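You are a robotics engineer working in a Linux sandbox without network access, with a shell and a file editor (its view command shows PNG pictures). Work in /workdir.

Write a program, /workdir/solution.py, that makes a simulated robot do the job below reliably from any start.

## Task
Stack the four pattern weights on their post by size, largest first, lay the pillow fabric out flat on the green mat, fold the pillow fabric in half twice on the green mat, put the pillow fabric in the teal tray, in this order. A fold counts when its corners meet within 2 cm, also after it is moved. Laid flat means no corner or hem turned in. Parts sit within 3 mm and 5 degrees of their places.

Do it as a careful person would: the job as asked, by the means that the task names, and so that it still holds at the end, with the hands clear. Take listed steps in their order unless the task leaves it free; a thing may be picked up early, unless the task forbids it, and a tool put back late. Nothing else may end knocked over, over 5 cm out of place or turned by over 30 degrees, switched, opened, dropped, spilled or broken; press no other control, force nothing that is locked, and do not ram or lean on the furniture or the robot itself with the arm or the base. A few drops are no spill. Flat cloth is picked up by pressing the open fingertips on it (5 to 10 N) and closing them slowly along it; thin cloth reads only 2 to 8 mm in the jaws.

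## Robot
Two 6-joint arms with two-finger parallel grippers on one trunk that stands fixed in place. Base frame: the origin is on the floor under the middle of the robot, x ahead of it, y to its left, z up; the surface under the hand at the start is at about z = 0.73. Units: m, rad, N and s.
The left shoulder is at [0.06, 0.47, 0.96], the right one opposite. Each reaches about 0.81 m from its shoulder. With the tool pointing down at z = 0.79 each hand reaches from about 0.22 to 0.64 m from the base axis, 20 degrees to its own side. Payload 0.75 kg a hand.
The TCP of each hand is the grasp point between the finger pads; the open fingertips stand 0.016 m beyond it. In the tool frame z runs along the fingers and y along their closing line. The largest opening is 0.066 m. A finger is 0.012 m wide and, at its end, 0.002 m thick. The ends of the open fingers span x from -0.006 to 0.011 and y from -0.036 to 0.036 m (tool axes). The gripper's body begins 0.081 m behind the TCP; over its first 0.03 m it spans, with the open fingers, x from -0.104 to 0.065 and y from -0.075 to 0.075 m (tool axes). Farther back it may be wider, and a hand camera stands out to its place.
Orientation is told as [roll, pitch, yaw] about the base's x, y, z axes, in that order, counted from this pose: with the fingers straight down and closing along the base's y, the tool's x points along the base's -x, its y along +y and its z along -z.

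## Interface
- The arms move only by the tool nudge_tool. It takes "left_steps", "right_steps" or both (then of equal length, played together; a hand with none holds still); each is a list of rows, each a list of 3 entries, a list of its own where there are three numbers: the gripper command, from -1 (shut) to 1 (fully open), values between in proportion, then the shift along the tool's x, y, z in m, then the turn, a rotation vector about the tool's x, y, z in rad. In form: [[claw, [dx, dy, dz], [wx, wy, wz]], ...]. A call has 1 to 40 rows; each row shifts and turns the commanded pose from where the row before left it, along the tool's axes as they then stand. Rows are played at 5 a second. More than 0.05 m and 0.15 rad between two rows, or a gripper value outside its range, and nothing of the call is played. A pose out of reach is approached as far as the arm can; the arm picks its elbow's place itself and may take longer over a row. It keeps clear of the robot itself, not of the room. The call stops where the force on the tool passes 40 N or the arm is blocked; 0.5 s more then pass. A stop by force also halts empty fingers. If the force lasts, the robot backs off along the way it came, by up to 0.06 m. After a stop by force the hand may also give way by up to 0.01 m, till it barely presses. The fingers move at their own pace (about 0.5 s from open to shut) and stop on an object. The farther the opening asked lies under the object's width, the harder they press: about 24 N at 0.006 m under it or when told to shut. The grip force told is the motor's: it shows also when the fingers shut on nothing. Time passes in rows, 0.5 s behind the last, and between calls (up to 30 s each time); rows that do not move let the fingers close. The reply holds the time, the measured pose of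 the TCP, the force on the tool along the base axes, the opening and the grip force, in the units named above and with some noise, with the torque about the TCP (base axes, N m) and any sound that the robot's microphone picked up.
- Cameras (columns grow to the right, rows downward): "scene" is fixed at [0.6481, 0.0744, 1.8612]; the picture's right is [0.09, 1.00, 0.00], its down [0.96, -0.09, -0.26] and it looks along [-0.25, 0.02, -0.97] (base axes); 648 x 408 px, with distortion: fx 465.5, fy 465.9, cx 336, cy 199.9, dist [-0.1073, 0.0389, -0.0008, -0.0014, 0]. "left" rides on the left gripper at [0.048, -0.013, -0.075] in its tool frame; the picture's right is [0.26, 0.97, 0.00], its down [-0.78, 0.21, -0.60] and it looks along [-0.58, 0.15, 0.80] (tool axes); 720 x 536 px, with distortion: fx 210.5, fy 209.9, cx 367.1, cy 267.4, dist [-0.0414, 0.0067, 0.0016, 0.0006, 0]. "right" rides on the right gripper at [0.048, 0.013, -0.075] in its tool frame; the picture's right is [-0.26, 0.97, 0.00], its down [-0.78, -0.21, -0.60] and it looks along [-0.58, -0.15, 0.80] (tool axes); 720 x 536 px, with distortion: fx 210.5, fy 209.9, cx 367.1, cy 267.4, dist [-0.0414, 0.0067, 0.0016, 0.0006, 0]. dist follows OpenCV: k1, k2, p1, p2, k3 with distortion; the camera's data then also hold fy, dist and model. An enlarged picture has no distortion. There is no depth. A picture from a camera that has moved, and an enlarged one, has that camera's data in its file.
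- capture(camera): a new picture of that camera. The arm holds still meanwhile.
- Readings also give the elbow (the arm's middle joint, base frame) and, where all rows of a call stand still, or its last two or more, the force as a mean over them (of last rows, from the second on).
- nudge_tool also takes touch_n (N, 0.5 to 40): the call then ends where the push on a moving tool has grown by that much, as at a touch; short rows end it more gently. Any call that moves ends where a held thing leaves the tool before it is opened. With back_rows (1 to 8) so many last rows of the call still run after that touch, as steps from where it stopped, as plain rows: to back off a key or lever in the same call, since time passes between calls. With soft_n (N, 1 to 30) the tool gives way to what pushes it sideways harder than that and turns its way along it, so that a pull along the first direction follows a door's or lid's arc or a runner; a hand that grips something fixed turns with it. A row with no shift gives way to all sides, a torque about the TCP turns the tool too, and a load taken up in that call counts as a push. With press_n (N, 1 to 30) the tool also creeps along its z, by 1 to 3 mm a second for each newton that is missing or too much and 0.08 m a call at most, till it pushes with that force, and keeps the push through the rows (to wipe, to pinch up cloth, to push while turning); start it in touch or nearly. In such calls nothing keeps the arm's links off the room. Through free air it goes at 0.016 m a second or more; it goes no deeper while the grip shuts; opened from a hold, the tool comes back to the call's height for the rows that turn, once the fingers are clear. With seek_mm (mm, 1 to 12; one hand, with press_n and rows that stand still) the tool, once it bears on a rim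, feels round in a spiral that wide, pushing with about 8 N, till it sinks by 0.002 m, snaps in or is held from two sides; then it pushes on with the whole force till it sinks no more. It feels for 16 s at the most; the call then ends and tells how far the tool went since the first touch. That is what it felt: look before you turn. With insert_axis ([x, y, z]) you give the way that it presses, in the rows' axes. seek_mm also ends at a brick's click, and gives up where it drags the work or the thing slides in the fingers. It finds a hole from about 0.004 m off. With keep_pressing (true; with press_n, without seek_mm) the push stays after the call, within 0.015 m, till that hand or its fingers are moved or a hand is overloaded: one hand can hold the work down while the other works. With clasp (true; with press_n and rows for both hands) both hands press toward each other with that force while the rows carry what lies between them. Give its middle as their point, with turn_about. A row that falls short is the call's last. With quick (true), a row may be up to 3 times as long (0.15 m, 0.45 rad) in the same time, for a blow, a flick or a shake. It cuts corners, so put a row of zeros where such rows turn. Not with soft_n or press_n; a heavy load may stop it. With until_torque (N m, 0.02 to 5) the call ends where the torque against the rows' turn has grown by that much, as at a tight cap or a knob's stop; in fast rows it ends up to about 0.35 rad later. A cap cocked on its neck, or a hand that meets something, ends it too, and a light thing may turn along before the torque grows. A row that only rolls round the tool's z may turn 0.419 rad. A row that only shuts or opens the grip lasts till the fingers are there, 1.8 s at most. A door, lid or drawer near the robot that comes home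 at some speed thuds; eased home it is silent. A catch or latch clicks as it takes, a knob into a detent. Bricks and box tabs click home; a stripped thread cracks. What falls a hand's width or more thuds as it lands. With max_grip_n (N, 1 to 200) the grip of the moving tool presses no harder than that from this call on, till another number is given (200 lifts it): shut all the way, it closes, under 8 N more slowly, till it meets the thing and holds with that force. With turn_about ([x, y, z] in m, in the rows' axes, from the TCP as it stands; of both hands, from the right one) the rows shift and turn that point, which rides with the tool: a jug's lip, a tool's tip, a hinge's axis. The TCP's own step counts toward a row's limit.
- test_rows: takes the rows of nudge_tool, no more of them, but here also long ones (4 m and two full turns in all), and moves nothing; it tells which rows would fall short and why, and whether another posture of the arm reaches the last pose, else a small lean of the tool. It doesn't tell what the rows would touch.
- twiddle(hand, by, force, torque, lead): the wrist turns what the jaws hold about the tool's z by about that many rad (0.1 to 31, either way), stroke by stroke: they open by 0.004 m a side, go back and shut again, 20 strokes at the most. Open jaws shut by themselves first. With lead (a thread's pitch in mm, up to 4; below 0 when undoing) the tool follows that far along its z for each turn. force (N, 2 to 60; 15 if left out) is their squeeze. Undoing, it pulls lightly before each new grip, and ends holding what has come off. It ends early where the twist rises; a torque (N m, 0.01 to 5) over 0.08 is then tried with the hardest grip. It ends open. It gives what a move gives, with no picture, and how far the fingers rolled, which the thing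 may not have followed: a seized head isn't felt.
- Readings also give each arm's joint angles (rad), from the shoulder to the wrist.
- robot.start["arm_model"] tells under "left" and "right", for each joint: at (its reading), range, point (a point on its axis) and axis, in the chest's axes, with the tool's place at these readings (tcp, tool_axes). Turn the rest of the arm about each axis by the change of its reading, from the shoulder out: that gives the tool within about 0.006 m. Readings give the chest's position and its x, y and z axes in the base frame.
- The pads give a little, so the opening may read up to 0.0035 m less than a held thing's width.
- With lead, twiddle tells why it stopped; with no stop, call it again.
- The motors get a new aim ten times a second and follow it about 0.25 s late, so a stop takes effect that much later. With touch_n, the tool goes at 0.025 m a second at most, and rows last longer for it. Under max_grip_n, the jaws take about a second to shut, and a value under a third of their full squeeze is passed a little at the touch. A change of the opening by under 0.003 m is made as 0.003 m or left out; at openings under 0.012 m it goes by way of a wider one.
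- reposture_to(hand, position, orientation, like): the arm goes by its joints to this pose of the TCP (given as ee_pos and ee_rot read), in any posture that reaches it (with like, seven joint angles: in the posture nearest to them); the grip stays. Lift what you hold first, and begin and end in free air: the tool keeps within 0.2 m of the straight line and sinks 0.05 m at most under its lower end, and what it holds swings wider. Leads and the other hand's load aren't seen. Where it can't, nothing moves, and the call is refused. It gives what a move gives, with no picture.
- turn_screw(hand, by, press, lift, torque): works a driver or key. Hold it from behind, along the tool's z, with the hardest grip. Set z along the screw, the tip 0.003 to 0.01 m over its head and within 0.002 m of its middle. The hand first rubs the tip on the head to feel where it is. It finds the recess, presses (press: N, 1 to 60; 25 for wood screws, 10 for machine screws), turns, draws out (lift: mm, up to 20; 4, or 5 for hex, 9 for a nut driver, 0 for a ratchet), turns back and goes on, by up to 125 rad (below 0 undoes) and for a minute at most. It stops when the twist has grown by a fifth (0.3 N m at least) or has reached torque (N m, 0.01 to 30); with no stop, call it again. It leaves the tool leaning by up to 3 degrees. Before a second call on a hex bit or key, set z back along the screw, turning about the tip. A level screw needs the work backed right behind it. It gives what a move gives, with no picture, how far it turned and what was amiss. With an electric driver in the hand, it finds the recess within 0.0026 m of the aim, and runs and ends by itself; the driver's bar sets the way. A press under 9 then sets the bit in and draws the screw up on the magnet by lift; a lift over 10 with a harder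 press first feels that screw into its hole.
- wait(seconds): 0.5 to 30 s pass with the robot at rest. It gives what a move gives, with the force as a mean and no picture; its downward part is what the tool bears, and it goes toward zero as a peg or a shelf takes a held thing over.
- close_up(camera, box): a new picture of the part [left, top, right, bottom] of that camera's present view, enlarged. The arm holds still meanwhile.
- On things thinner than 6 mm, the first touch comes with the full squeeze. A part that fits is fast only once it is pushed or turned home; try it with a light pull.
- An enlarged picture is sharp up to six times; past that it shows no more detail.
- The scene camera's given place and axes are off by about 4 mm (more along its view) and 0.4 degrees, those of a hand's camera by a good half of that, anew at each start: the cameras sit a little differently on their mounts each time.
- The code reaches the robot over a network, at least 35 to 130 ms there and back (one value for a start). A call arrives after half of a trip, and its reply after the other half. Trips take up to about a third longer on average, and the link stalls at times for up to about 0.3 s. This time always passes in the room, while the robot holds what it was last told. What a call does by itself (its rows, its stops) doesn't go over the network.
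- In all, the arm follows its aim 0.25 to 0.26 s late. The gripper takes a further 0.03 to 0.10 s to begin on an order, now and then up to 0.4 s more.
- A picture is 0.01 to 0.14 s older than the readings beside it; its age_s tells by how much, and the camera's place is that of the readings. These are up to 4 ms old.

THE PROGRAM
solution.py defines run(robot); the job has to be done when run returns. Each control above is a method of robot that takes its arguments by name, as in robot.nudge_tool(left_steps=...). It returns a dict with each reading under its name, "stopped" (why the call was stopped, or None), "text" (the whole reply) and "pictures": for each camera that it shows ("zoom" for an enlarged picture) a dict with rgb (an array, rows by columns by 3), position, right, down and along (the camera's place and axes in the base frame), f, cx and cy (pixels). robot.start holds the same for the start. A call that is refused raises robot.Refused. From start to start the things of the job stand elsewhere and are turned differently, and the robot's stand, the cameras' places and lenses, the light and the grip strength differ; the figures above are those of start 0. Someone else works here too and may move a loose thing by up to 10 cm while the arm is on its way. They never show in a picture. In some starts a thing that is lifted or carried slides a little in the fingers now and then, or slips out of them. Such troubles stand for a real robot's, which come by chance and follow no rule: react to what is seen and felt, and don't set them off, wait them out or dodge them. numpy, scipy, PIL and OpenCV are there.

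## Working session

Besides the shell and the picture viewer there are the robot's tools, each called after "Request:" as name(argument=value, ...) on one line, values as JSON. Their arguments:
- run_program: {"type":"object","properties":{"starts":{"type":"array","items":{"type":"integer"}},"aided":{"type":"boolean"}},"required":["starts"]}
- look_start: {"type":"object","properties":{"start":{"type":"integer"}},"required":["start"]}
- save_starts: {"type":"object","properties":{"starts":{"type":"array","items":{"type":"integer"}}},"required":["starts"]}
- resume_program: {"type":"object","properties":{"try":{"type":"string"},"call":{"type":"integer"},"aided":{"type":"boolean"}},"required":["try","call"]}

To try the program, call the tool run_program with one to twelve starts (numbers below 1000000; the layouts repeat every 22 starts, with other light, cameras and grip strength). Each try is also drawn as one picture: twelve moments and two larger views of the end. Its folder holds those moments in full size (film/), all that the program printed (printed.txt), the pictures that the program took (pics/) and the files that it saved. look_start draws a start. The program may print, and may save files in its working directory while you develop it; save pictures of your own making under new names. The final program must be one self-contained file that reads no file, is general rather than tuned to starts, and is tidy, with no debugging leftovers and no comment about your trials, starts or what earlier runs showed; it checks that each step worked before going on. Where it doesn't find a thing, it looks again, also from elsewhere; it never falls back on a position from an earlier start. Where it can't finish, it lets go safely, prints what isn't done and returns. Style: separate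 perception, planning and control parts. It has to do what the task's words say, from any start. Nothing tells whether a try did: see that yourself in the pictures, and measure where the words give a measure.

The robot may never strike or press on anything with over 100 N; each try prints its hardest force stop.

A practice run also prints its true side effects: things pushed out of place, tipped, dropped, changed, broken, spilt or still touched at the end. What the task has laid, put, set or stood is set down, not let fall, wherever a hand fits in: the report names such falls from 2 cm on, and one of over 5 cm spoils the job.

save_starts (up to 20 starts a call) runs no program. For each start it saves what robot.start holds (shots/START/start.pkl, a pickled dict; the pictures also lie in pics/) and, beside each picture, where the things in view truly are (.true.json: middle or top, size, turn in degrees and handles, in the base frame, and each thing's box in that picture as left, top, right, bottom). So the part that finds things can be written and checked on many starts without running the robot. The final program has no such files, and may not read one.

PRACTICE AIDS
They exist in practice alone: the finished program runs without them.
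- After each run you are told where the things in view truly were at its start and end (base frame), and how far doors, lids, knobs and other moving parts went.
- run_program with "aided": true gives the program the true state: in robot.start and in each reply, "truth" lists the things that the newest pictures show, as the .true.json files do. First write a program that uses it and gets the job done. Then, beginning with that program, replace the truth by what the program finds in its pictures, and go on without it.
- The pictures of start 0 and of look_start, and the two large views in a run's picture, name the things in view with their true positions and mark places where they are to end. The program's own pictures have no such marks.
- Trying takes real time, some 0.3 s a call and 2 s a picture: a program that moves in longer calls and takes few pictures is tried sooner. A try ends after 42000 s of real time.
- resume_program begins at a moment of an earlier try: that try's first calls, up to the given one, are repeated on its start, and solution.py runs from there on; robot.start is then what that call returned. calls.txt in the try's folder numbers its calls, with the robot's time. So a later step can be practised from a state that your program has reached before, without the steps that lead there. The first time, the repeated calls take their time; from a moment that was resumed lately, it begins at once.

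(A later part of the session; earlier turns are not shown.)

```bash
cd /workdir && wc -l src/* && cat src/80_fold.py
```

```text
   152 src/00_head.py
   209 src/10_view.py
   126 src/15_things.py
   293 src/20_fabric_view.py
   140 src/30_arm.py
    70 src/35_reach.py
    26 src/38_weight_plan.py
   310 src/40_fabric_plan.py
   178 src/50_rig.py
   146 src/55_hands.py
    62 src/60_calib.py
   149 src/65_weights.py
   264 src/75_fabric.py
   230 src/80_fold.py
  2355 total
def centre_on_crease(rig, grips):
    """Look from just above the grips, and tell them as shifted onto the fabric's middle line."""
    rig.move({hand: raised(grip, 0.02) for hand, grip in grips.items()}, rest=1)
    centred = {}
    for hand, grip in grips.items():
        across = unit(grip.axes[:2, 1])
        centred[hand] = shifted(grip, across * (mirror_line(rig.hand_view(hand), grip.point, across) or 0.0))
    return centred


def try_pleats(rig, grips, pleat, follow):
    """Gather pleats, while the hands follow the closing fingers by some shift.

    Jaws that have not got all layers cleanly let them out again; tells these hands."""
    if not press_down(rig, grips, pleat.push):
        raise Mishap("a hand was stopped on its way")
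    close_along(rig, grips, follow, pleat.grip)
    rig.move({hand: raised(shifted(grip, follow), 0.012) for hand, grip in grips.items()}, speed=0.05, rest=2)
    for h in grips: log('PINCHED', h, rig.opening(h)); rig.hand_view(h)  #dev
    failed = [hand for hand in grips if not pleat.thickness[0] < rig.opening(hand) < pleat.thickness[1]]
    if failed:
        press_down(rig, {hand: shifted(grips[hand], follow) for hand in failed})
        close_along(rig, failed, -follow, pleat.width)
        rig.move({hand: raised(grips[hand], 0.03) for hand in failed}, speed=0.1)
    return failed


def take_pleats(rig, grips, pleat, aside, follow=np.zeros(2)):
    """Get a clean pleat in both hands, trying a little aside if need be; tells the grips."""
    grips, failed = dict(grips), HANDS
    for way in (0, 1, -2, 1.5, -1):
        grips.update({hand: shifted(grips[hand], way * aside) for hand in failed})
        failed = try_pleats(rig, {hand: grips[hand] for hand in failed}, pleat, follow)
        if not failed:
            return {hand: shifted(grip, follow) for hand, grip in grips.items()}
    raise Mishap("the jaws get no clean hold of all layers")


def check_fold(seen, size):
    cg('FOLD'); log('NOTE size', ss(1000 * (np.sort(seen.box.size) - size)), round(seen.area / size.prod(), 3))  #dev
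    if np.abs(np.sort(seen.box.size) - size).max() > 0.04:
        raise Mishap("the fabric's corners do not meet")
    return seen


def fold_lengthwise(rig, table, seen):
    """Lift the flat fabric by its middle line, so that its halves hang together, and trail it down as a strip."""
    grips, ahead = plan_crease_grips(rig.arms, table, seen), seen.box.axes[:, 0]
    if not travel(rig, grips, CREASE_PLEAT.width):
        raise Mishap("a hand was stopped on its way")
    grips = take_pleats(rig, centre_on_crease(rig, grips), CREASE_PLEAT, 0.004 * leftward(ahead))
    for paths in plan_trail(grips, ahead):
        lead(rig, paths, speed=0.12, rest=2)
    unscoop(rig, HANDS, -ahead, 0.03)
    return check_fold(look_afresh(rig, table), STRIP_SIZE)


def turn_strip(rig, table, seen, figure):
    """Turn the strip so that the end at which its lower layer stands out is the near one: that layer
    will go round the outside of the next fold. Tells the silhouette, and on which side it then is open."""
    side = lower_layers_end(seen, figure)
    if side is None:
        raise Mishap("the fabric's corners do not meet")
    swivel(rig, plan_strip_turn(rig.arms, table, seen.box, side), STROKING_JAWS)
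    two(side)  #dev
    return check_fold(look_afresh(rig, table), STRIP_SIZE), side


def press_end(rig, hand, corner):
    """Tip the packet's uppermost end forward: the grip has left a kink in it."""
    *approach, end = plan_end_press(rig.arms[hand], corner)
    travel(rig, {hand: approach[0]}, STROKING_JAWS)
    rig.move({hand: approach}, speed=0.08)
    press_down(rig, {hand: end}, 10.0)
    lift_off(rig, [hand])


def fold_crosswise(rig, table, seen, side):
    """Take the strip's near end, draw the strip within reach by it, and lay it on the far end."""
    grips, ahead = plan_end_grips(seen, side)
    if not travel(rig, grips, END_PLEAT.width):
        raise Mishap("a hand was stopped on its way")
    relate()  #dev
    grips = take_pleats(rig, grips, END_PLEAT, -0.002 * ahead, END_PLEAT.width / 2 * ahead)
    middle = (grips["left"].point + grips["right"].point)[:2] / 2
    back = max(0.225, table.mat.corners[:, 0].min() - 0.075) - middle[0]
    lead(rig, plan_end_carry(rig.arms, table, grips, middle, ahead, [(0.0, 0.03, 0.3), (back, 0.19, 0.3)]), speed=0.1, rest=2)
    corner, middle = plan_end_place(look_at_fabric(rig, table), {hand: rig.goal(hand).point for hand in HANDS}, side,
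                                    rig.opening(OTHER[side]))

    def lay(stations, **options):
        lead(rig, plan_end_carry(rig.arms, table, grips, middle, -corner.axes[0], stations), **options)
        shot(rig, side)  #dev

    log('NOTE end', ss(1000 * middle))  #dev
    lay([(-0.215, 0.17, 0.3), (-0.13, 0.14, 0.3), (-0.062, 0.06, 0.3), (-0.054, 0.024, 0.3)], speed=0.08, rest=1)
    # The rear fingers draw back to let the end spring open; it falls forward as the front ones leave.
    lay([(-0.077, 0.032, 0.3)], speed=0.014, jaws=dict.fromkeys(HANDS, 0.05), rest=1)
    lay([(-0.059, 0.04, 0.3), (-0.029, 0.08, 0.3)], speed=0.05)
    park(rig, [OTHER[side]])
    press_end(rig, side, corner)
    seen = check_fold(look_afresh(rig, table), PACKET_SIZE)
    insets = (outermost_corners(seen.rim, corner) - corner.place) @ corner.axes.T
    log('NOTE beyond', ss(1000 * insets), ss(1000 * (TC() - corner.place) @ corner.axes.T) if Spy.truth else '')  #dev
    if length(np.minimum(insets - LOWEST_CORNER, 0)).max() > CORNERS_MEET + 0.001:
        raise Mishap("the strip's end has fallen beyond the other one")
    return seen


def turn_packet(rig, table, seen):
    swivel(rig, {"left": plan_packet_turn(rig.arms["left"], table, seen.box)}, FULL_OPENING)


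def corner_gap(rig, table, hand, corner, figure):
    """Measure a packet's loose corner. Tells the uppermost layer's, how far that lies behind the one that is farthest
    along and how high it is, and the widest gap between the corners."""
    views, floor = [], table.floor_at(corner.place + 0.05 * corner.axes.sum(0))
    for pose in plan_corner_looks(corner):
        travel(rig, {hand: pose}, FULL_OPENING, rest=1)
        views.append(rig.hand_view(hand, above(corner.place + list(product((-0.025, 0.15), (-0.025, 0.07))) @ corner.axes)))
    uppermost, outermost = uppermost_corner(views, corner, figure), corners_in(views[0], corner, floor)
    if uppermost is None or outermost is None:
        raise Mishap("the packet's corners do not lie open on each other")
    corners, (*behind, height) = np.vstack([uppermost, outermost]), uppermost - outermost[0]
    note_gap(corner, corners)  #dev
    return corner._replace(place=uppermost[:2]), behind @ corner.axes[0], height, length(corners[:, None] - corners).max()


def uncurl(rig, table, hand, corner):
    """Bend the kink behind a corner the other way: raise a ridge there between the fingertips, and draw it flat again."""
    pose = over_corner(corner, (0.024, 0.008), table.floor_at(corner.place + 0.05 * corner.axes.sum(0)) + 0.004)
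    if travel(rig, {hand: pose}, 0.04) and press_down(rig, {hand: pose}, 6.0):
        for opening in (0.019, 0.043):
            rig.set_jaws({hand: opening}, rows=4)
    lift_off(rig, [hand])


def even_corners(rig, table, side, figure):
    """Draw the packet's uppermost corner forward and lay it down, till it meets the others; tells the silhouette."""
    tugs = uncurls = 0
    while True:
        seen = check_fold(look_afresh(rig, table), PACKET_SIZE)
        corner = loose_corner(seen, side)
        uppermost, behind, height, gap = corner_gap(rig, table, "right", corner, figure)
        if tugs < 3 and behind > 0.004 + 0.003 * tugs:
            tugs += 1
            rub(rig, "right", -(behind + 0.012) * corner.axes[0], plan_tug(seen, corner), 3.0)
        elif uncurls < (2 if height > 0.009 else 1):
            uncurls += 1
            uncurl(rig, table, "right", uppermost)
        elif gap > CORNERS_MEET:
            raise Mishap("the fabric's corners do not meet")
        else:
            return seen


def take_packet(rig, table, seen, side, figure):
    """Scoop up the packet's closed end. The finger that bears on it holds still, or it would drag the upper half along."""
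    for width in PACKET_PLEAT.width + np.array([0.0, 0.007, -0.005, 0.012]):
        grips = {"left": plan_scoop(rig.arms["left"], table, seen, width)}
        travel(rig, grips, width)
        if not try_pleats(rig, grips, PACKET_PLEAT._replace(width=width), -width / 2 * seen.box.axes[:, 1]):
            return
        seen = even_corners(rig, table, side, figure)
    raise Mishap("the jaws get no clean hold of all layers")


def put_in_tray(rig, table, side):
    """Draw the held packet over the tray's wall, so that its layers stay lying on each other."""
    survey(rig, table)
    tray = table.vessels["teal tray"].outline
    lead(rig, {"left": plan_tray_entry(tray, side)}, speed=0.08, rest=1)
    unscoop(rig, ["left"], tray.axes[:, 1], 0.036)


def settle_in_tray(rig, table, side, figure):
    """See that the packet lies within the tray with its corners together; a corner that stands up is laid down."""
    for spare in (2, 1, 0):
        seen = check_fold(look_afresh(rig, table), PACKET_SIZE)
        log('NOTE in', round(1000 * table.vessels["teal tray"].outline.depth(seen.rim).min()))  #dev
        if table.vessels["teal tray"].outline.depth(seen.rim).min() < -0.01:
            raise Mishap("the packet hangs over the tray's wall")
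        uppermost, behind, _, gap = corner_gap(rig, table, "left", loose_corner(seen, side), figure)
        if gap < CORNERS_MEET - 0.002 * spare:
            return
        if not spare or behind > 0.025:
            raise Mishap("the fabric's corners have parted in the tray")
        uncurl(rig, table, "left", uppermost)


def put_fabric_away(rig, table, to_do):
    """Spread the fabric, fold it and put it in the tray; after a mishap it is taken up afresh."""
    tried = []
    for spare in reversed(range(FABRIC_ROUNDS)):
        try:
            to_do[:] = STEPS[1:]
            set_down(rig, table)
            flat = spread_out(rig, table, tried)
            log('NOTE FLAT', round(Spy.t), true_slant()); draw(rig); KEEP['figure'] = flat.corner_figure()  #dev
            to_do.pop(0)
            figure = flat.corner_figure()
            strip, side = turn_strip(rig, table, fold_lengthwise(rig, table, flat), figure)
            turn_packet(rig, table, fold_crosswise(rig, table, strip, side))
            packet = even_corners(rig, table, side, figure)
            to_do.pop(0)
            take_packet(rig, table, packet, side, figure)
            put_in_tray(rig, table, side)
            settle_in_tray(rig, table, side, figure)
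            if Spy.t < KEEP.get('again', 0): continue  #dev
            to_do.pop(0)
            return
        except Mishap:
            log('NOTE MISHAP', traceback.format_exc().split('Mishap: ')[-1].strip())  #dev
            if not spare or rig.reading["t"] > PATIENCE:
                raise


def run(robot):
    rig, table, to_do = Rig(robot), None, list(STEPS)
    try:
        table = Table(calibrate(rig))
        stack_weights(rig, table)
        put_fabric_away(rig, table, to_do)
    except (StepFailed, robot.Refused) as trouble:
        print(f"Stopped, as {trouble}. Not done: {'; '.join(to_do)}.")
    try:
        set_down(rig, table)
        park(rig)
    except (StepFailed, robot.Refused) as trouble:
        print(f"The hands are not clear, as {trouble}.")
```

```bash
cd /workdir && cat src/00_head.py src/40_fabric_plan.py
```

```text
"""Stack the pattern weights on their post, then spread, fold and put away the pillow fabric.

Parts, in order: geometry, perception (pictures to places), planning (places to
hand poses), control (hand poses to robot calls) and the job that ties them up.

All places are told in the base frame as pinned to the cutting mat: its inch grid
is the target against which the scene camera and both arms are calibrated.
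"""
import re
from collections import namedtuple
from itertools import product

import cv2
import numpy as np
from scipy import ndimage
from scipy.interpolate import interp1d
from scipy.optimize import least_squares, minimize
from scipy.spatial.transform import Rotation

STEPS = ("stack the weights on their post", "lay the fabric out flat", "fold it in half twice", "put it in the teal tray")
FABRIC_ROUNDS = 24
PATIENCE = 4800.0  # the time after which no further round is begun
HANDS = ("left", "right")
OTHER = {"left": "right", "right": "left"}
SIDE = {"left": 1.0, "right": -1.0}
TABLE_Z = 0.73
GRID_PITCH = 0.0254
MAT_SIZE = np.array([0.42, 0.52])
MAT_WARMTH = -0.22  # the logarithm of its red over its blue, in white light
FULL_OPENING = 0.066
FINGERTIP = np.array([0.003, 0.0, 0.0155])  # from the TCP, in tool axes
FABRIC_SIZE = np.array([0.31, 0.435])
STRIP_SIZE = FABRIC_SIZE * [0.5, 1]  # folded once
PACKET_SIZE = FABRIC_SIZE / 2  # folded twice
CORNERS_MEET = 0.0185  # the 2 cm that a fold may be off, less what measuring it may miss
LOWEST_CORNER = np.array([0.008, 0.005])  # the first fold hides it so far inside the next one, along and across
WEIGHT_DIAMETERS = (0.058, 0.050, 0.042, 0.034)
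WEIGHT_THICKNESS = 0.014
WEIGHT_HOLE = 0.011
WEIGHT_UNDER_TIPS = 0.0025  # how far a held weight stands out below the fingertips
POST_BASE_DIAMETER = 0.09
POST_BASE_HEIGHT = 0.012
POST_HEIGHT = 0.084
TRAVEL_HEIGHT = 0.125
PINCH_PUSH = 4.5
FABRIC_GRIP = 0.002  # the opening that holds the fabric without creasing it for good
AIR_GRIP = 0.0008  # the opening that holds a single corner
STROKING_JAWS = 0.006
PLEAT_WIDTH = 0.048  # how much of a hem a pinch gathers
HEM_SPAN = 0.35  # between two hands that hold a long hem taut by its gathered ends
TOOL_DOWN = np.diag([-1.0, 1.0, -1.0])
UP = np.array([0.0, 0.0, 1.0])


class StepFailed(Exception):
    """A step of the job cannot be completed."""


class Mishap(StepFailed):
    """The fabric has not gone as meant, and has to be taken up afresh."""


# ======================================================================== geometry

Pose = namedtuple("Pose", "point axes")


def turn(vector):
    """Rotation matrix of a rotation vector."""
    return cv2.Rodrigues(np.asarray(vector, float))[0]


def turn_vector(matrix):
    return Rotation.from_matrix(matrix).as_rotvec()


def length(vectors):
    return np.linalg.norm(vectors, axis=-1)


def unit(vectors):
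    return np.asarray(vectors) / np.maximum(length(vectors), 1e-9)[..., None]


def bearing(vector):
    return float(np.arctan2(vector[1], vector[0]))


def wrapped(angle):
    return (angle + np.pi) % (2 * np.pi) - np.pi


def heading(angle):
    return np.stack([np.cos(angle), np.sin(angle)], -1)


def leftward(vector):
    """A plane vector turned by a quarter turn."""
    return np.array([-vector[1], vector[0]])


def above(places, height=0.0):
    """Points at a height over the table."""
    places = np.asarray(places, float)[..., :2]
    return np.concatenate([places, np.full_like(places[..., :1], TABLE_Z + height)], -1)


def blend(first, second, share):
    swing = turn_vector(first.axes.T @ second.axes)
    return Pose(first.point + share * (second.point - first.point), first.axes @ turn(share * swing))


class Rectangle(namedtuple("Rectangle", "middle size yaw")):
    """A rectangle on the table; its first axis is the one nearer to the base's x."""

    @classmethod
    def around(cls, places):
        middle, size, degrees = cv2.minAreaRect(np.float32(places[:, :2] * 1000))
        quarters = round(degrees / 90)
        size = size[::-1] if quarters % 2 else size
        return cls(np.array(middle) / 1000, np.array(size) / 1000, np.radians(degrees - 90 * quarters))

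    @property
    def axes(self):
        return np.array([heading(self.yaw), leftward(heading(self.yaw))]).T

    @property
    def corners(self):
        return self.place(np.array([[-1, -1], [1, -1], [1, 1], [-1, 1]]) * self.size / 2)

    @property
    def diagonals(self):
        """The directions in which the corners point."""
        return heading(self.yaw + np.pi / 4 * np.array([-3, -1, 1, 3]))

    def grown(self, margin):
        return self._replace(size=self.size + 2 * margin)

    def place(self, local):
        return self.middle + np.asarray(local) @ self.axes.T

    def local(self, places):
        return (np.asarray(places)[..., :2] - self.middle) @ self.axes

    def depth(self, places):
        """How far places lie inside the outline; negative outside."""
        return (self.size / 2 - np.abs(self.local(places))).min(-1)


WORK_AREA = Rectangle(np.array([0.5, 0.0]), np.array([0.66, 1.3]), 0.0)


# How far inside the rim the fingertips are set down, how wide they open, and the angle from a tip's
# middle line to the pleat that they raise.
Bite = namedtuple("Bite", "margin opening slant")
HEAP_BITE = Bite(0.008, 0.05, 0.0)
# Where a hand has a corner, along and across the corner's middle line, and how it is turned from that line.
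Grip = namedtuple("Grip", "offset skew")
HANGING_GRIP = Grip(np.array([0.022, 0.0]), 0.0)
# How much fabric the jaws gather, how hard they press on it, how far they shut, and between which openings
# they then hold a clean pleat: a thinner one lacks a layer, and a thicker one is bunched.
Pleat = namedtuple("Pleat", "width push grip thickness")
CREASE_PLEAT = Pleat(PLEAT_WIDTH, 7.0, 0.001, (0.0013, 0.004))
END_PLEAT = Pleat(0.054, 8.0, FABRIC_GRIP, (0.00215, 0.0052))
PACKET_PLEAT = Pleat(0.04, 10.0, FABRIC_GRIP, (0.0028, 0.0048))
# At the strip's end: how far inside its open and its creased side the hands take it,
# and how far they lean away from each other.
END_INSET = {True: 0.014, False: 0.02}
END_LEAN = {"left": 0.3, "right": 0.45}


def hem_bite(hand, way):
    """The bite that gathers the end of a hem which both hands will hold, and will lay down going ahead (1) or back (-1)."""
    return Bite(0.01, PLEAT_WIDTH, -way * SIDE[hand] * np.pi / 4)


def plan_pinch(arm, table, place, facing, opening, twist, lean=(0, 0)):
    """The pose that sets both fingertips on the fabric about a place, and what it costs."""
    pose, cost = hand_pose(arm, above(place, table.floor_at(place)), facing, table.obstacles, opening, twist,
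                           level=True, inside=table.vessels.get(table.vessel_at(place)), lean=lean)
    return raised(pose, 0.001 + 0.004 * abs(pose.axes[2, 0])), cost


def plan_bite(arm, table, tip, bite, swing=0.0):
    """The pose in which to pinch a tip that will then be turned by some angle, and what it costs."""
    edges = heading(bearing(tip.inward) + np.array([-np.pi / 4, np.pi / 4]))
    outward = bearing(arm.outward(tip.place))
    facing = heading(outward + min((wrapped(bearing(tip.inward) + bite.slant + half - outward) for half in (0, np.pi)),
                                   key=lambda twist: max(1.3 * abs(twist), abs(twist + swing))))
    for freedom in (1.5, 0.2):
        place = tip.place + (bite.margin + bite.opening / 2 * np.abs(edges @ leftward(facing))) @ edges
        pose, cost = plan_pinch(arm, table, place, facing, bite.opening, freedom)
        facing = facing_of(pose)
    return pose, cost


def grip_on(corner, pose):
    return Grip(np.array([corner.inward, leftward(corner.inward)]) @ (pose.point[:2] - corner.place),
                bearing(facing_of(pose)) - bearing(corner.inward))


def plan_release(arm, table, grip, corner):
    """The pose in which a hand has a held corner in a given place."""
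    place = corner.place + grip.offset @ [corner.inward, leftward(corner.inward)]
    return plan_pinch(arm, table, place, heading(bearing(corner.inward) + grip.skew), PLEAT_WIDTH, 0.8)[0]


def plan_scoop(arm, table, seen, width):
    """The pose with one fingertip on the mat before the packet's closed end, and the other on its four layers."""
    ahead, way = seen.box.axes.T
    return plan_pinch(arm, table, seen.rim_toward(way) + (0.005 - width / 2) * way, ahead, width, 0.0)[0]


def plan_tray_entry(tray, side):
    """The poses through which the hand draws the packet over the tray's nearer end wall and onto its floor.

    Its open side, which is given, keeps away from the side wall. The fingers end up leaning, so that they clear
    the far wall and the held end falls outward."""
    ahead = tray.axes[:, 0]
    return [Pose(above(tray.place((-0.01 * SIDE[side], past - tray.size[1] / 2)), height), turn(lean * np.r_[ahead, 0]) @ hand_axes(ahead))
            for past, height, lean in ((-0.05, 0.09, 0.0), (0.04, 0.1, 0.0), (0.15, 0.09, 0.2), (0.205, 0.03, 0.35), (0.207, 0.013, 0.35))]


def plan_heap_grip(arms, table, seen, tried):
    """The hand and the place on its rim by which to lift a heap of fabric, away from places tried in vain.

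    In the basket the fingers have most room at the middle of a side. Fabric that lies folded is taken well inside
    its rim, where the fingertips meet the uppermost layer alone."""
    tips = seen.corners() + seen.tips()
    if table.vessel_at(seen.middle) == "basket":
        floor = table.vessels["basket"].outline.grown(-0.012)
        tips = [Tip(floor.place(side * floor.size / 2 + aside * leftward(side)), -floor.axes @ side, np.pi + 3 * abs(aside))
                for side, aside in product(heading(np.arange(4) * np.pi / 2), (-0.035, -0.012, 0.012, 0.035))]
    elif seen.is_folded():
        tips = [Tip(seen.middle - 0.04 * inward, inward, np.pi / 2) for inward in heading(np.arange(8) * np.pi / 4)]

    def cost(option):
        hand, tip = option
        return (0.03 * plan_bite(arms[hand], table, tip, HEAP_BITE)[1] + 0.5 * abs(tip.angle - np.pi / 2)
                + 2 * abs(table.mat.local(tip.place)[1]) + 0.8 * tip.place[0]
                + 0.2 * sum(length(tip.place - place) < 0.015 for place in tried))

    return min(product(HANDS, tips), key=cost)


def crowding(table, spot):
    """By how much the flat fabric on a spot would come too near to what stands around."""
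    rim = np.linspace(spot.corners, np.roll(spot.corners, 1, axis=0), 16)
    return max(0.015 - clearance(table.obstacles, above(rim)).min(), 0)


def plan_spot(table):
    """Where the flat fabric is to lie: on the mat, near the robot, and clear of what stands around."""
    mat, tall = table.mat, [thing for thing in table.obstacles if thing.height > 0.02]

    def cost(spot):
        elbow_room = clearance(tall, above(spot.corners))
        return (30 * crowding(table, spot) + 30 * max(0.015 - mat.depth(spot.corners).min(), 0)
                + 30 * np.sum(np.maximum(0.09 - elbow_room, 0) ** 2) + abs(spot.middle[0] - 0.46) + 3 * spot.yaw ** 2
                + 0.5 * abs(mat.local(spot.middle)[1]))

    return min((Rectangle(mat.place((x, y)), FABRIC_SIZE, mat.yaw + yaw) for x, y, yaw in product(
        np.arange(-0.04, 0.041, 0.01), np.arange(-0.05, 0.051, 0.005), np.arange(-0.2, 0.21, 0.04))), key=cost)


def next_corner(arms, table, seen, points, keepers):
    """Once the fabric has been trailed away from the robot by two points, of which the keepers' are corners: the hand
    that is to keep its corner, and the corner that shares a long hem with that, or None if it is hidden."""
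    def chord(keeper, tip):
        return length(above(tip.place) - points[keeper])

    options = [(keeper, tip) for keeper, tip in product(keepers, seen.tips())
               if tip.angle < 2.1 and tip.place[0] < seen.rim[:, 0].min() + 0.08
               and max(0.29, chord(OTHER[keeper], tip) - 0.02) < chord(keeper, tip) < 0.45
               and plan_bite(arms[OTHER[keeper]], table, tip, hem_bite(OTHER[keeper], -1))[1] < 10]
    return min(options, key=lambda option: abs(chord(*option) - HEM_SPAN - 0.03), default=(keepers[0], None))


def plan_relay(arms, table, seen, ways):
    """By which hem to lay spread fabric down again, far (1) or near (-1), after some ways have been tried in vain:
    the better one, unless that does not help; None if it had better be unfurled afresh."""
    options = [way for way in (-1, 1) if seen.is_spread() and len(ways) < 5 and all(
        plan_bite(arms[hand], table, corner, hem_bite(hand, way))[1] < 10 for hand, corner in seen.hem(way).items())]
    return min(options, key=lambda way: seen.disorder(way) + 0.02 * ways.count(way), default=None)


def plan_stretch(seen, line):
    """The strokes, by hand, that draw the fabric taut between a right and a left corner."""
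    right, left = (seen.corners()[index] for index in line)
    pull = unit(left.place - right.place) * np.clip(seen.shortfall(line) / 2 + 0.004, 0.005, 0.04)
    return {hand: (corner.place + 0.035 * corner.inward, SIDE[hand] * pull) for hand, corner in zip(HANDS, (left, right))}


def plan_stroke(arm, table, place, shift):
    """The pose in which shut fingertips begin a stroke, and what it costs."""
    floor, inside = table.floor_at(place), table.vessels.get(table.vessel_at(place))
    pose, cost = max((hand_pose(arm, above(end, floor), None, table.obstacles, STROKING_JAWS, 1.5, inside=inside)
                      for end in (place, place + shift)), key=lambda option: option[1])
    return Pose(above(place, floor + 0.002), pose.axes), cost


def plan_rub(arms, table, seen, index):
    """How to roll a turned-in corner open: the hand that rubs outward over it, its shift, and where both hands
    begin, as the other one holds the fabric down; None if they cannot get there."""
    hand, corner, outward = HANDS[index < 2], seen.corners()[index].place, seen.box.diagonals[index]
    plans = {OTHER[hand]: plan_stroke(arms[OTHER[hand]], table, corner - 0.28 * outward, np.zeros(2)),
             hand: plan_stroke(arms[hand], table, corner - 0.035 * outward, 0.065 * outward)}
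    if max(cost for _, cost in plans.values()) < 10:
        return hand, 0.065 * outward, {side: pose for side, (pose, _) in plans.items()}
    return None


def plan_crease_grips(arms, table, seen):
    """The poses that pinch the flat fabric near the middles of its short hems; None if they are out of reach."""
    middles = np.array([corner.place for corner in seen.corners()])[np.array([(2, 3), (0, 1)])].mean(1)
    grips = {}
    for hand, middle in zip(HANDS, middles):
        inward = SIDE[hand] * unit(middles[1] - middles[0])
        end = next(place for place in middle + np.arange(-0.03, 0.2, 0.001)[:, None] * inward if seen.depth(place) > 0)
        grips[hand], cost = plan_pinch(arms[hand], table, end + 0.03 * inward, inward, CREASE_PLEAT.width, 0.0)
        log('cost', cost, grips[hand].point, grips[hand].axes[:, 2])  #dev
        if cost > 10:
            return None
    return grips


def plan_trail(grips, ahead):
    """The poses through which two hands lift the fabric by its crease, and trail it down toward the robot:
    so far that both halves are drawn straight."""
    middle = (grips["left"].point + grips["right"].point) / 2
    stations = [(0.0, 0.17), (0.135, 0.17), (0.12, 0.143), (0.05, 0.123), (0.0, 0.08), (-0.05, 0.02), (-0.12, 0.008)]
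    paths = {hand: [] for hand in HANDS}
    for (way, height), (hand, grip) in product(stations, grips.items()):
        place = middle[:2] + way * ahead
        tilt = turn(-np.clip(3 * (place[0] - 0.47), 0, 0.7) * np.r_[leftward(ahead), 0])
        paths[hand].append(Pose(above(place, height) + grip.point - middle, tilt @ grip.axes))
    return {hand: path[:2] for hand, path in paths.items()}, {hand: path[2:] for hand, path in paths.items()}


def turning_stages(table, lying, goal):
    """The places through which folded fabric is slid and turned to a goal, giving way sideways to what stands around."""
    stages = []
    for share in np.linspace(0, 1, 12):
        stage = Rectangle((1 - share) * lying.middle + share * goal.middle, lying.size, (1 - share) * lying.yaw + share * goal.yaw)
        room = min(share, 1 - share) * 0.2
        stages.append(min((stage._replace(middle=stage.middle + [0, aside]) for aside in np.linspace(-room, room, 21)),
                          key=lambda option: 30 * crowding(table, option) + length(option.middle - stage.middle)))
    return stages


def plan_strip_turn(arms, table, lying, side):
    """The poses through which shut fingertips turn the strip, till the end that lay on one side points at the robot."""
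    goal = Rectangle(np.array([0.492, 0.005 + table.mat.middle[1] / 4]), None, SIDE[side] * 1.59)
    paths = {hand: [] for hand in HANDS}
    for stage, hand in product(turning_stages(table, lying, goal), HANDS):
        place = stage.place((0.0, SIDE[hand] * (0.13 if hand == side else 0.095)))
        facing = heading(stage.yaw - goal.yaw / 2 - 0.75 * SIDE[hand])
        pose, _ = hand_pose(arms[hand], above(place, 0.002), facing, table.obstacles, STROKING_JAWS, lean=0.3 * arms[hand].outward(place))
        paths[hand].append(raised(pose, 0.005 * length(pose.axes[2, :2])))
    return paths


def plan_end_grips(seen, side):
    """The poses with one fingertip on the mat before the strip's near end and the other on both its layers,
    and the way along the strip. Its open side is given."""
    corners = seen.hem(-1)
    across = unit(corners["left"].place - corners["right"].place)
    ahead, grips = -leftward(across), {}
    for hand, corner in corners.items():
        inward = -SIDE[hand] * across
        place = corner.place + END_INSET[hand == side] * inward
        edge = (seen.nearest(place + 0.004 * inward - 0.005 * ahead) - place) @ ahead
        grips[hand] = Pose(above(place + (edge + END_PLEAT.width / 2 - 0.006) * ahead, 0.0045),
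                           turn(-0.05 * np.r_[across, 0]) @ hand_axes(across, END_LEAN[hand], inward))
    return grips, ahead


def plan_end_carry(arms, table, grips, middle, ahead, stations):
    """The poses through which both hands carry the strip's end. A station tells how far the end goes ahead of
    a place, how high it is, and how far the fingers point back, so that the end will fall forward."""
    across, half = leftward(ahead), 0.505 * length(grips["left"].point - grips["right"].point)
    paths = {hand: [] for hand in HANDS}
    for (way, height, tilt), hand in product(stations, HANDS):
        point = above(middle + way * ahead + SIDE[hand] * half * across, height)
        options = [Pose(point, turn(back * np.r_[across, 0]) @ hand_axes(across, END_LEAN[hand] + more, -SIDE[hand] * across))
                   for back in np.arange(tilt, -0.31, -0.05) for more in (0.0, 0.07, 0.14)]
        paths[hand].append(next((pose for pose in options if arms[hand].overreach(*pose) < -0.004), options[-1]))
    return paths


def plan_end_place(lower, points, side, thickness):
    """From the strip's far half and the hands that hold its near end: its loose corner, and the middle of the place
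    where that end belongs. The thicker the pleat is at the creased side, the farther the end will spring."""
    corners = {hand: lower.tip_toward(np.array([1.0, SIDE[hand]])).place for hand in HANDS}
    ahead = unit(sum(corners[hand] - points[hand][:2] for hand in HANDS))
    corner = LooseCorner(corners[side], np.array([-ahead, -SIDE[side] * leftward(ahead)]))
    inward = 2.5 * max(thickness - 0.003, 0.0), END_INSET[True] + 0.5 * length(points["left"] - points["right"])
    return corner, corner.place + inward @ corner.axes


def over_corner(corner, inward, height):
    """An upright hand at some way inside a packet's loose corner, with its jaws closing along the long hems."""
    return Pose(above(corner.place + inward @ corner.axes, height), hand_axes(-leftward(corner.axes[0])))


def plan_end_press(arm, corner):
    """The way by which shut fingertips come down from behind on the packet's open end, near its loose corner."""
    points = [above(corner.place + (back, 0.011) @ corner.axes, height)
              for back, height in ((0.05, 0.04), (0.045, 0.02), (0.016, 0.016), (0.016, 0.005))]
    return [Pose(point, reaching(arm, points[-1], corner.axes[1]).axes) for point in points]


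def plan_tug(packet, corner):
    """The poses that pin the packet's inner layer, where it stands out at the closed end, and that bear on the uppermost one."""
    along, inward = corner.axes
    places = {"left": packet.tip_toward(0.6 * along - inward).place + [-0.014, 0.008] @ corner.axes,
              "right": corner.place + [0.07, 0.016] @ corner.axes}
    return {hand: Pose(above(place, 0.003), hand_axes(-leftward(along), 0.33, -SIDE[hand] * along)) for hand, place in places.items()}


def plan_corner_looks(corner):
    """Two poses from which a hand's camera looks down on a loose corner, past the walls of a tray."""
    return [shifted(over_corner(corner, (back, 0.025), 0.1), -0.05 * leftward(corner.axes[0])) for back in (0.02, 0.11)]


def plan_packet_turn(arm, table, lying):
    """The poses through which the left hand's open fingertips turn the packet, till it lies before the tray
    with its closed end toward that."""
    tray, mat = table.vessels["teal tray"].outline, table.mat
    place = mat.place(np.clip(mat.local(tray.place((0.0, -0.34))), (-0.115, -0.13), (0.05, 0.13)))
    return [plan_pinch(arm, table, stage.middle, heading(stage.yaw - 0.2), FULL_OPENING, 0.0)[0]
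            for stage in turning_stages(table, lying, Rectangle(place, None, tray.yaw - np.pi / 2))]


def held_across(spot, ahead, span, height):
    """Both hands' points when they hold an edge across a spot, some way ahead of its middle."""
    return {hand: above(spot.place((ahead, SIDE[hand] * span / 2)), height) for hand in HANDS}


def landing(drop, height):
    """For fabric that hangs down by a drop: how far short of its place and how high the held edge
    goes on the way down, so that the rest trails out behind it."""
    return [(drop + 0.05, drop + 0.04), (drop + 0.05, drop + 0.015), (0.78 * drop, 0.78 * drop),
            (0.03, 0.02 + height), (0.0, height)]


def plan_carry(arms, table, facings, stations):
    """Each holding hand's poses through stations, which tell the fingertips' points by hand.

    Two hands that hold the fabric up lean away from each other, so that they keep clear of it."""
    paths = {hand: [] for hand in stations[0]}
    for station in stations:
        middle = np.mean(list(station.values()), axis=0)
        for hand, point in station.items():
            lean = unit((middle - point)[:2]) * max(point[2] - TABLE_Z, 1.2 - 7 * length((middle - point)[:2]))
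            outward = bearing(arms[hand].outward(point))
            facing = heading(outward + np.clip(wrapped(bearing(facings[hand]) - outward), -2.4, 2.4))
            paths[hand].append(hand_pose(arms[hand], point, facing, table.obstacles, 0.03, 0.3, lean=lean,
                                         inside=table.vessels.get(table.vessel_at(point)))[0])
    return paths
```

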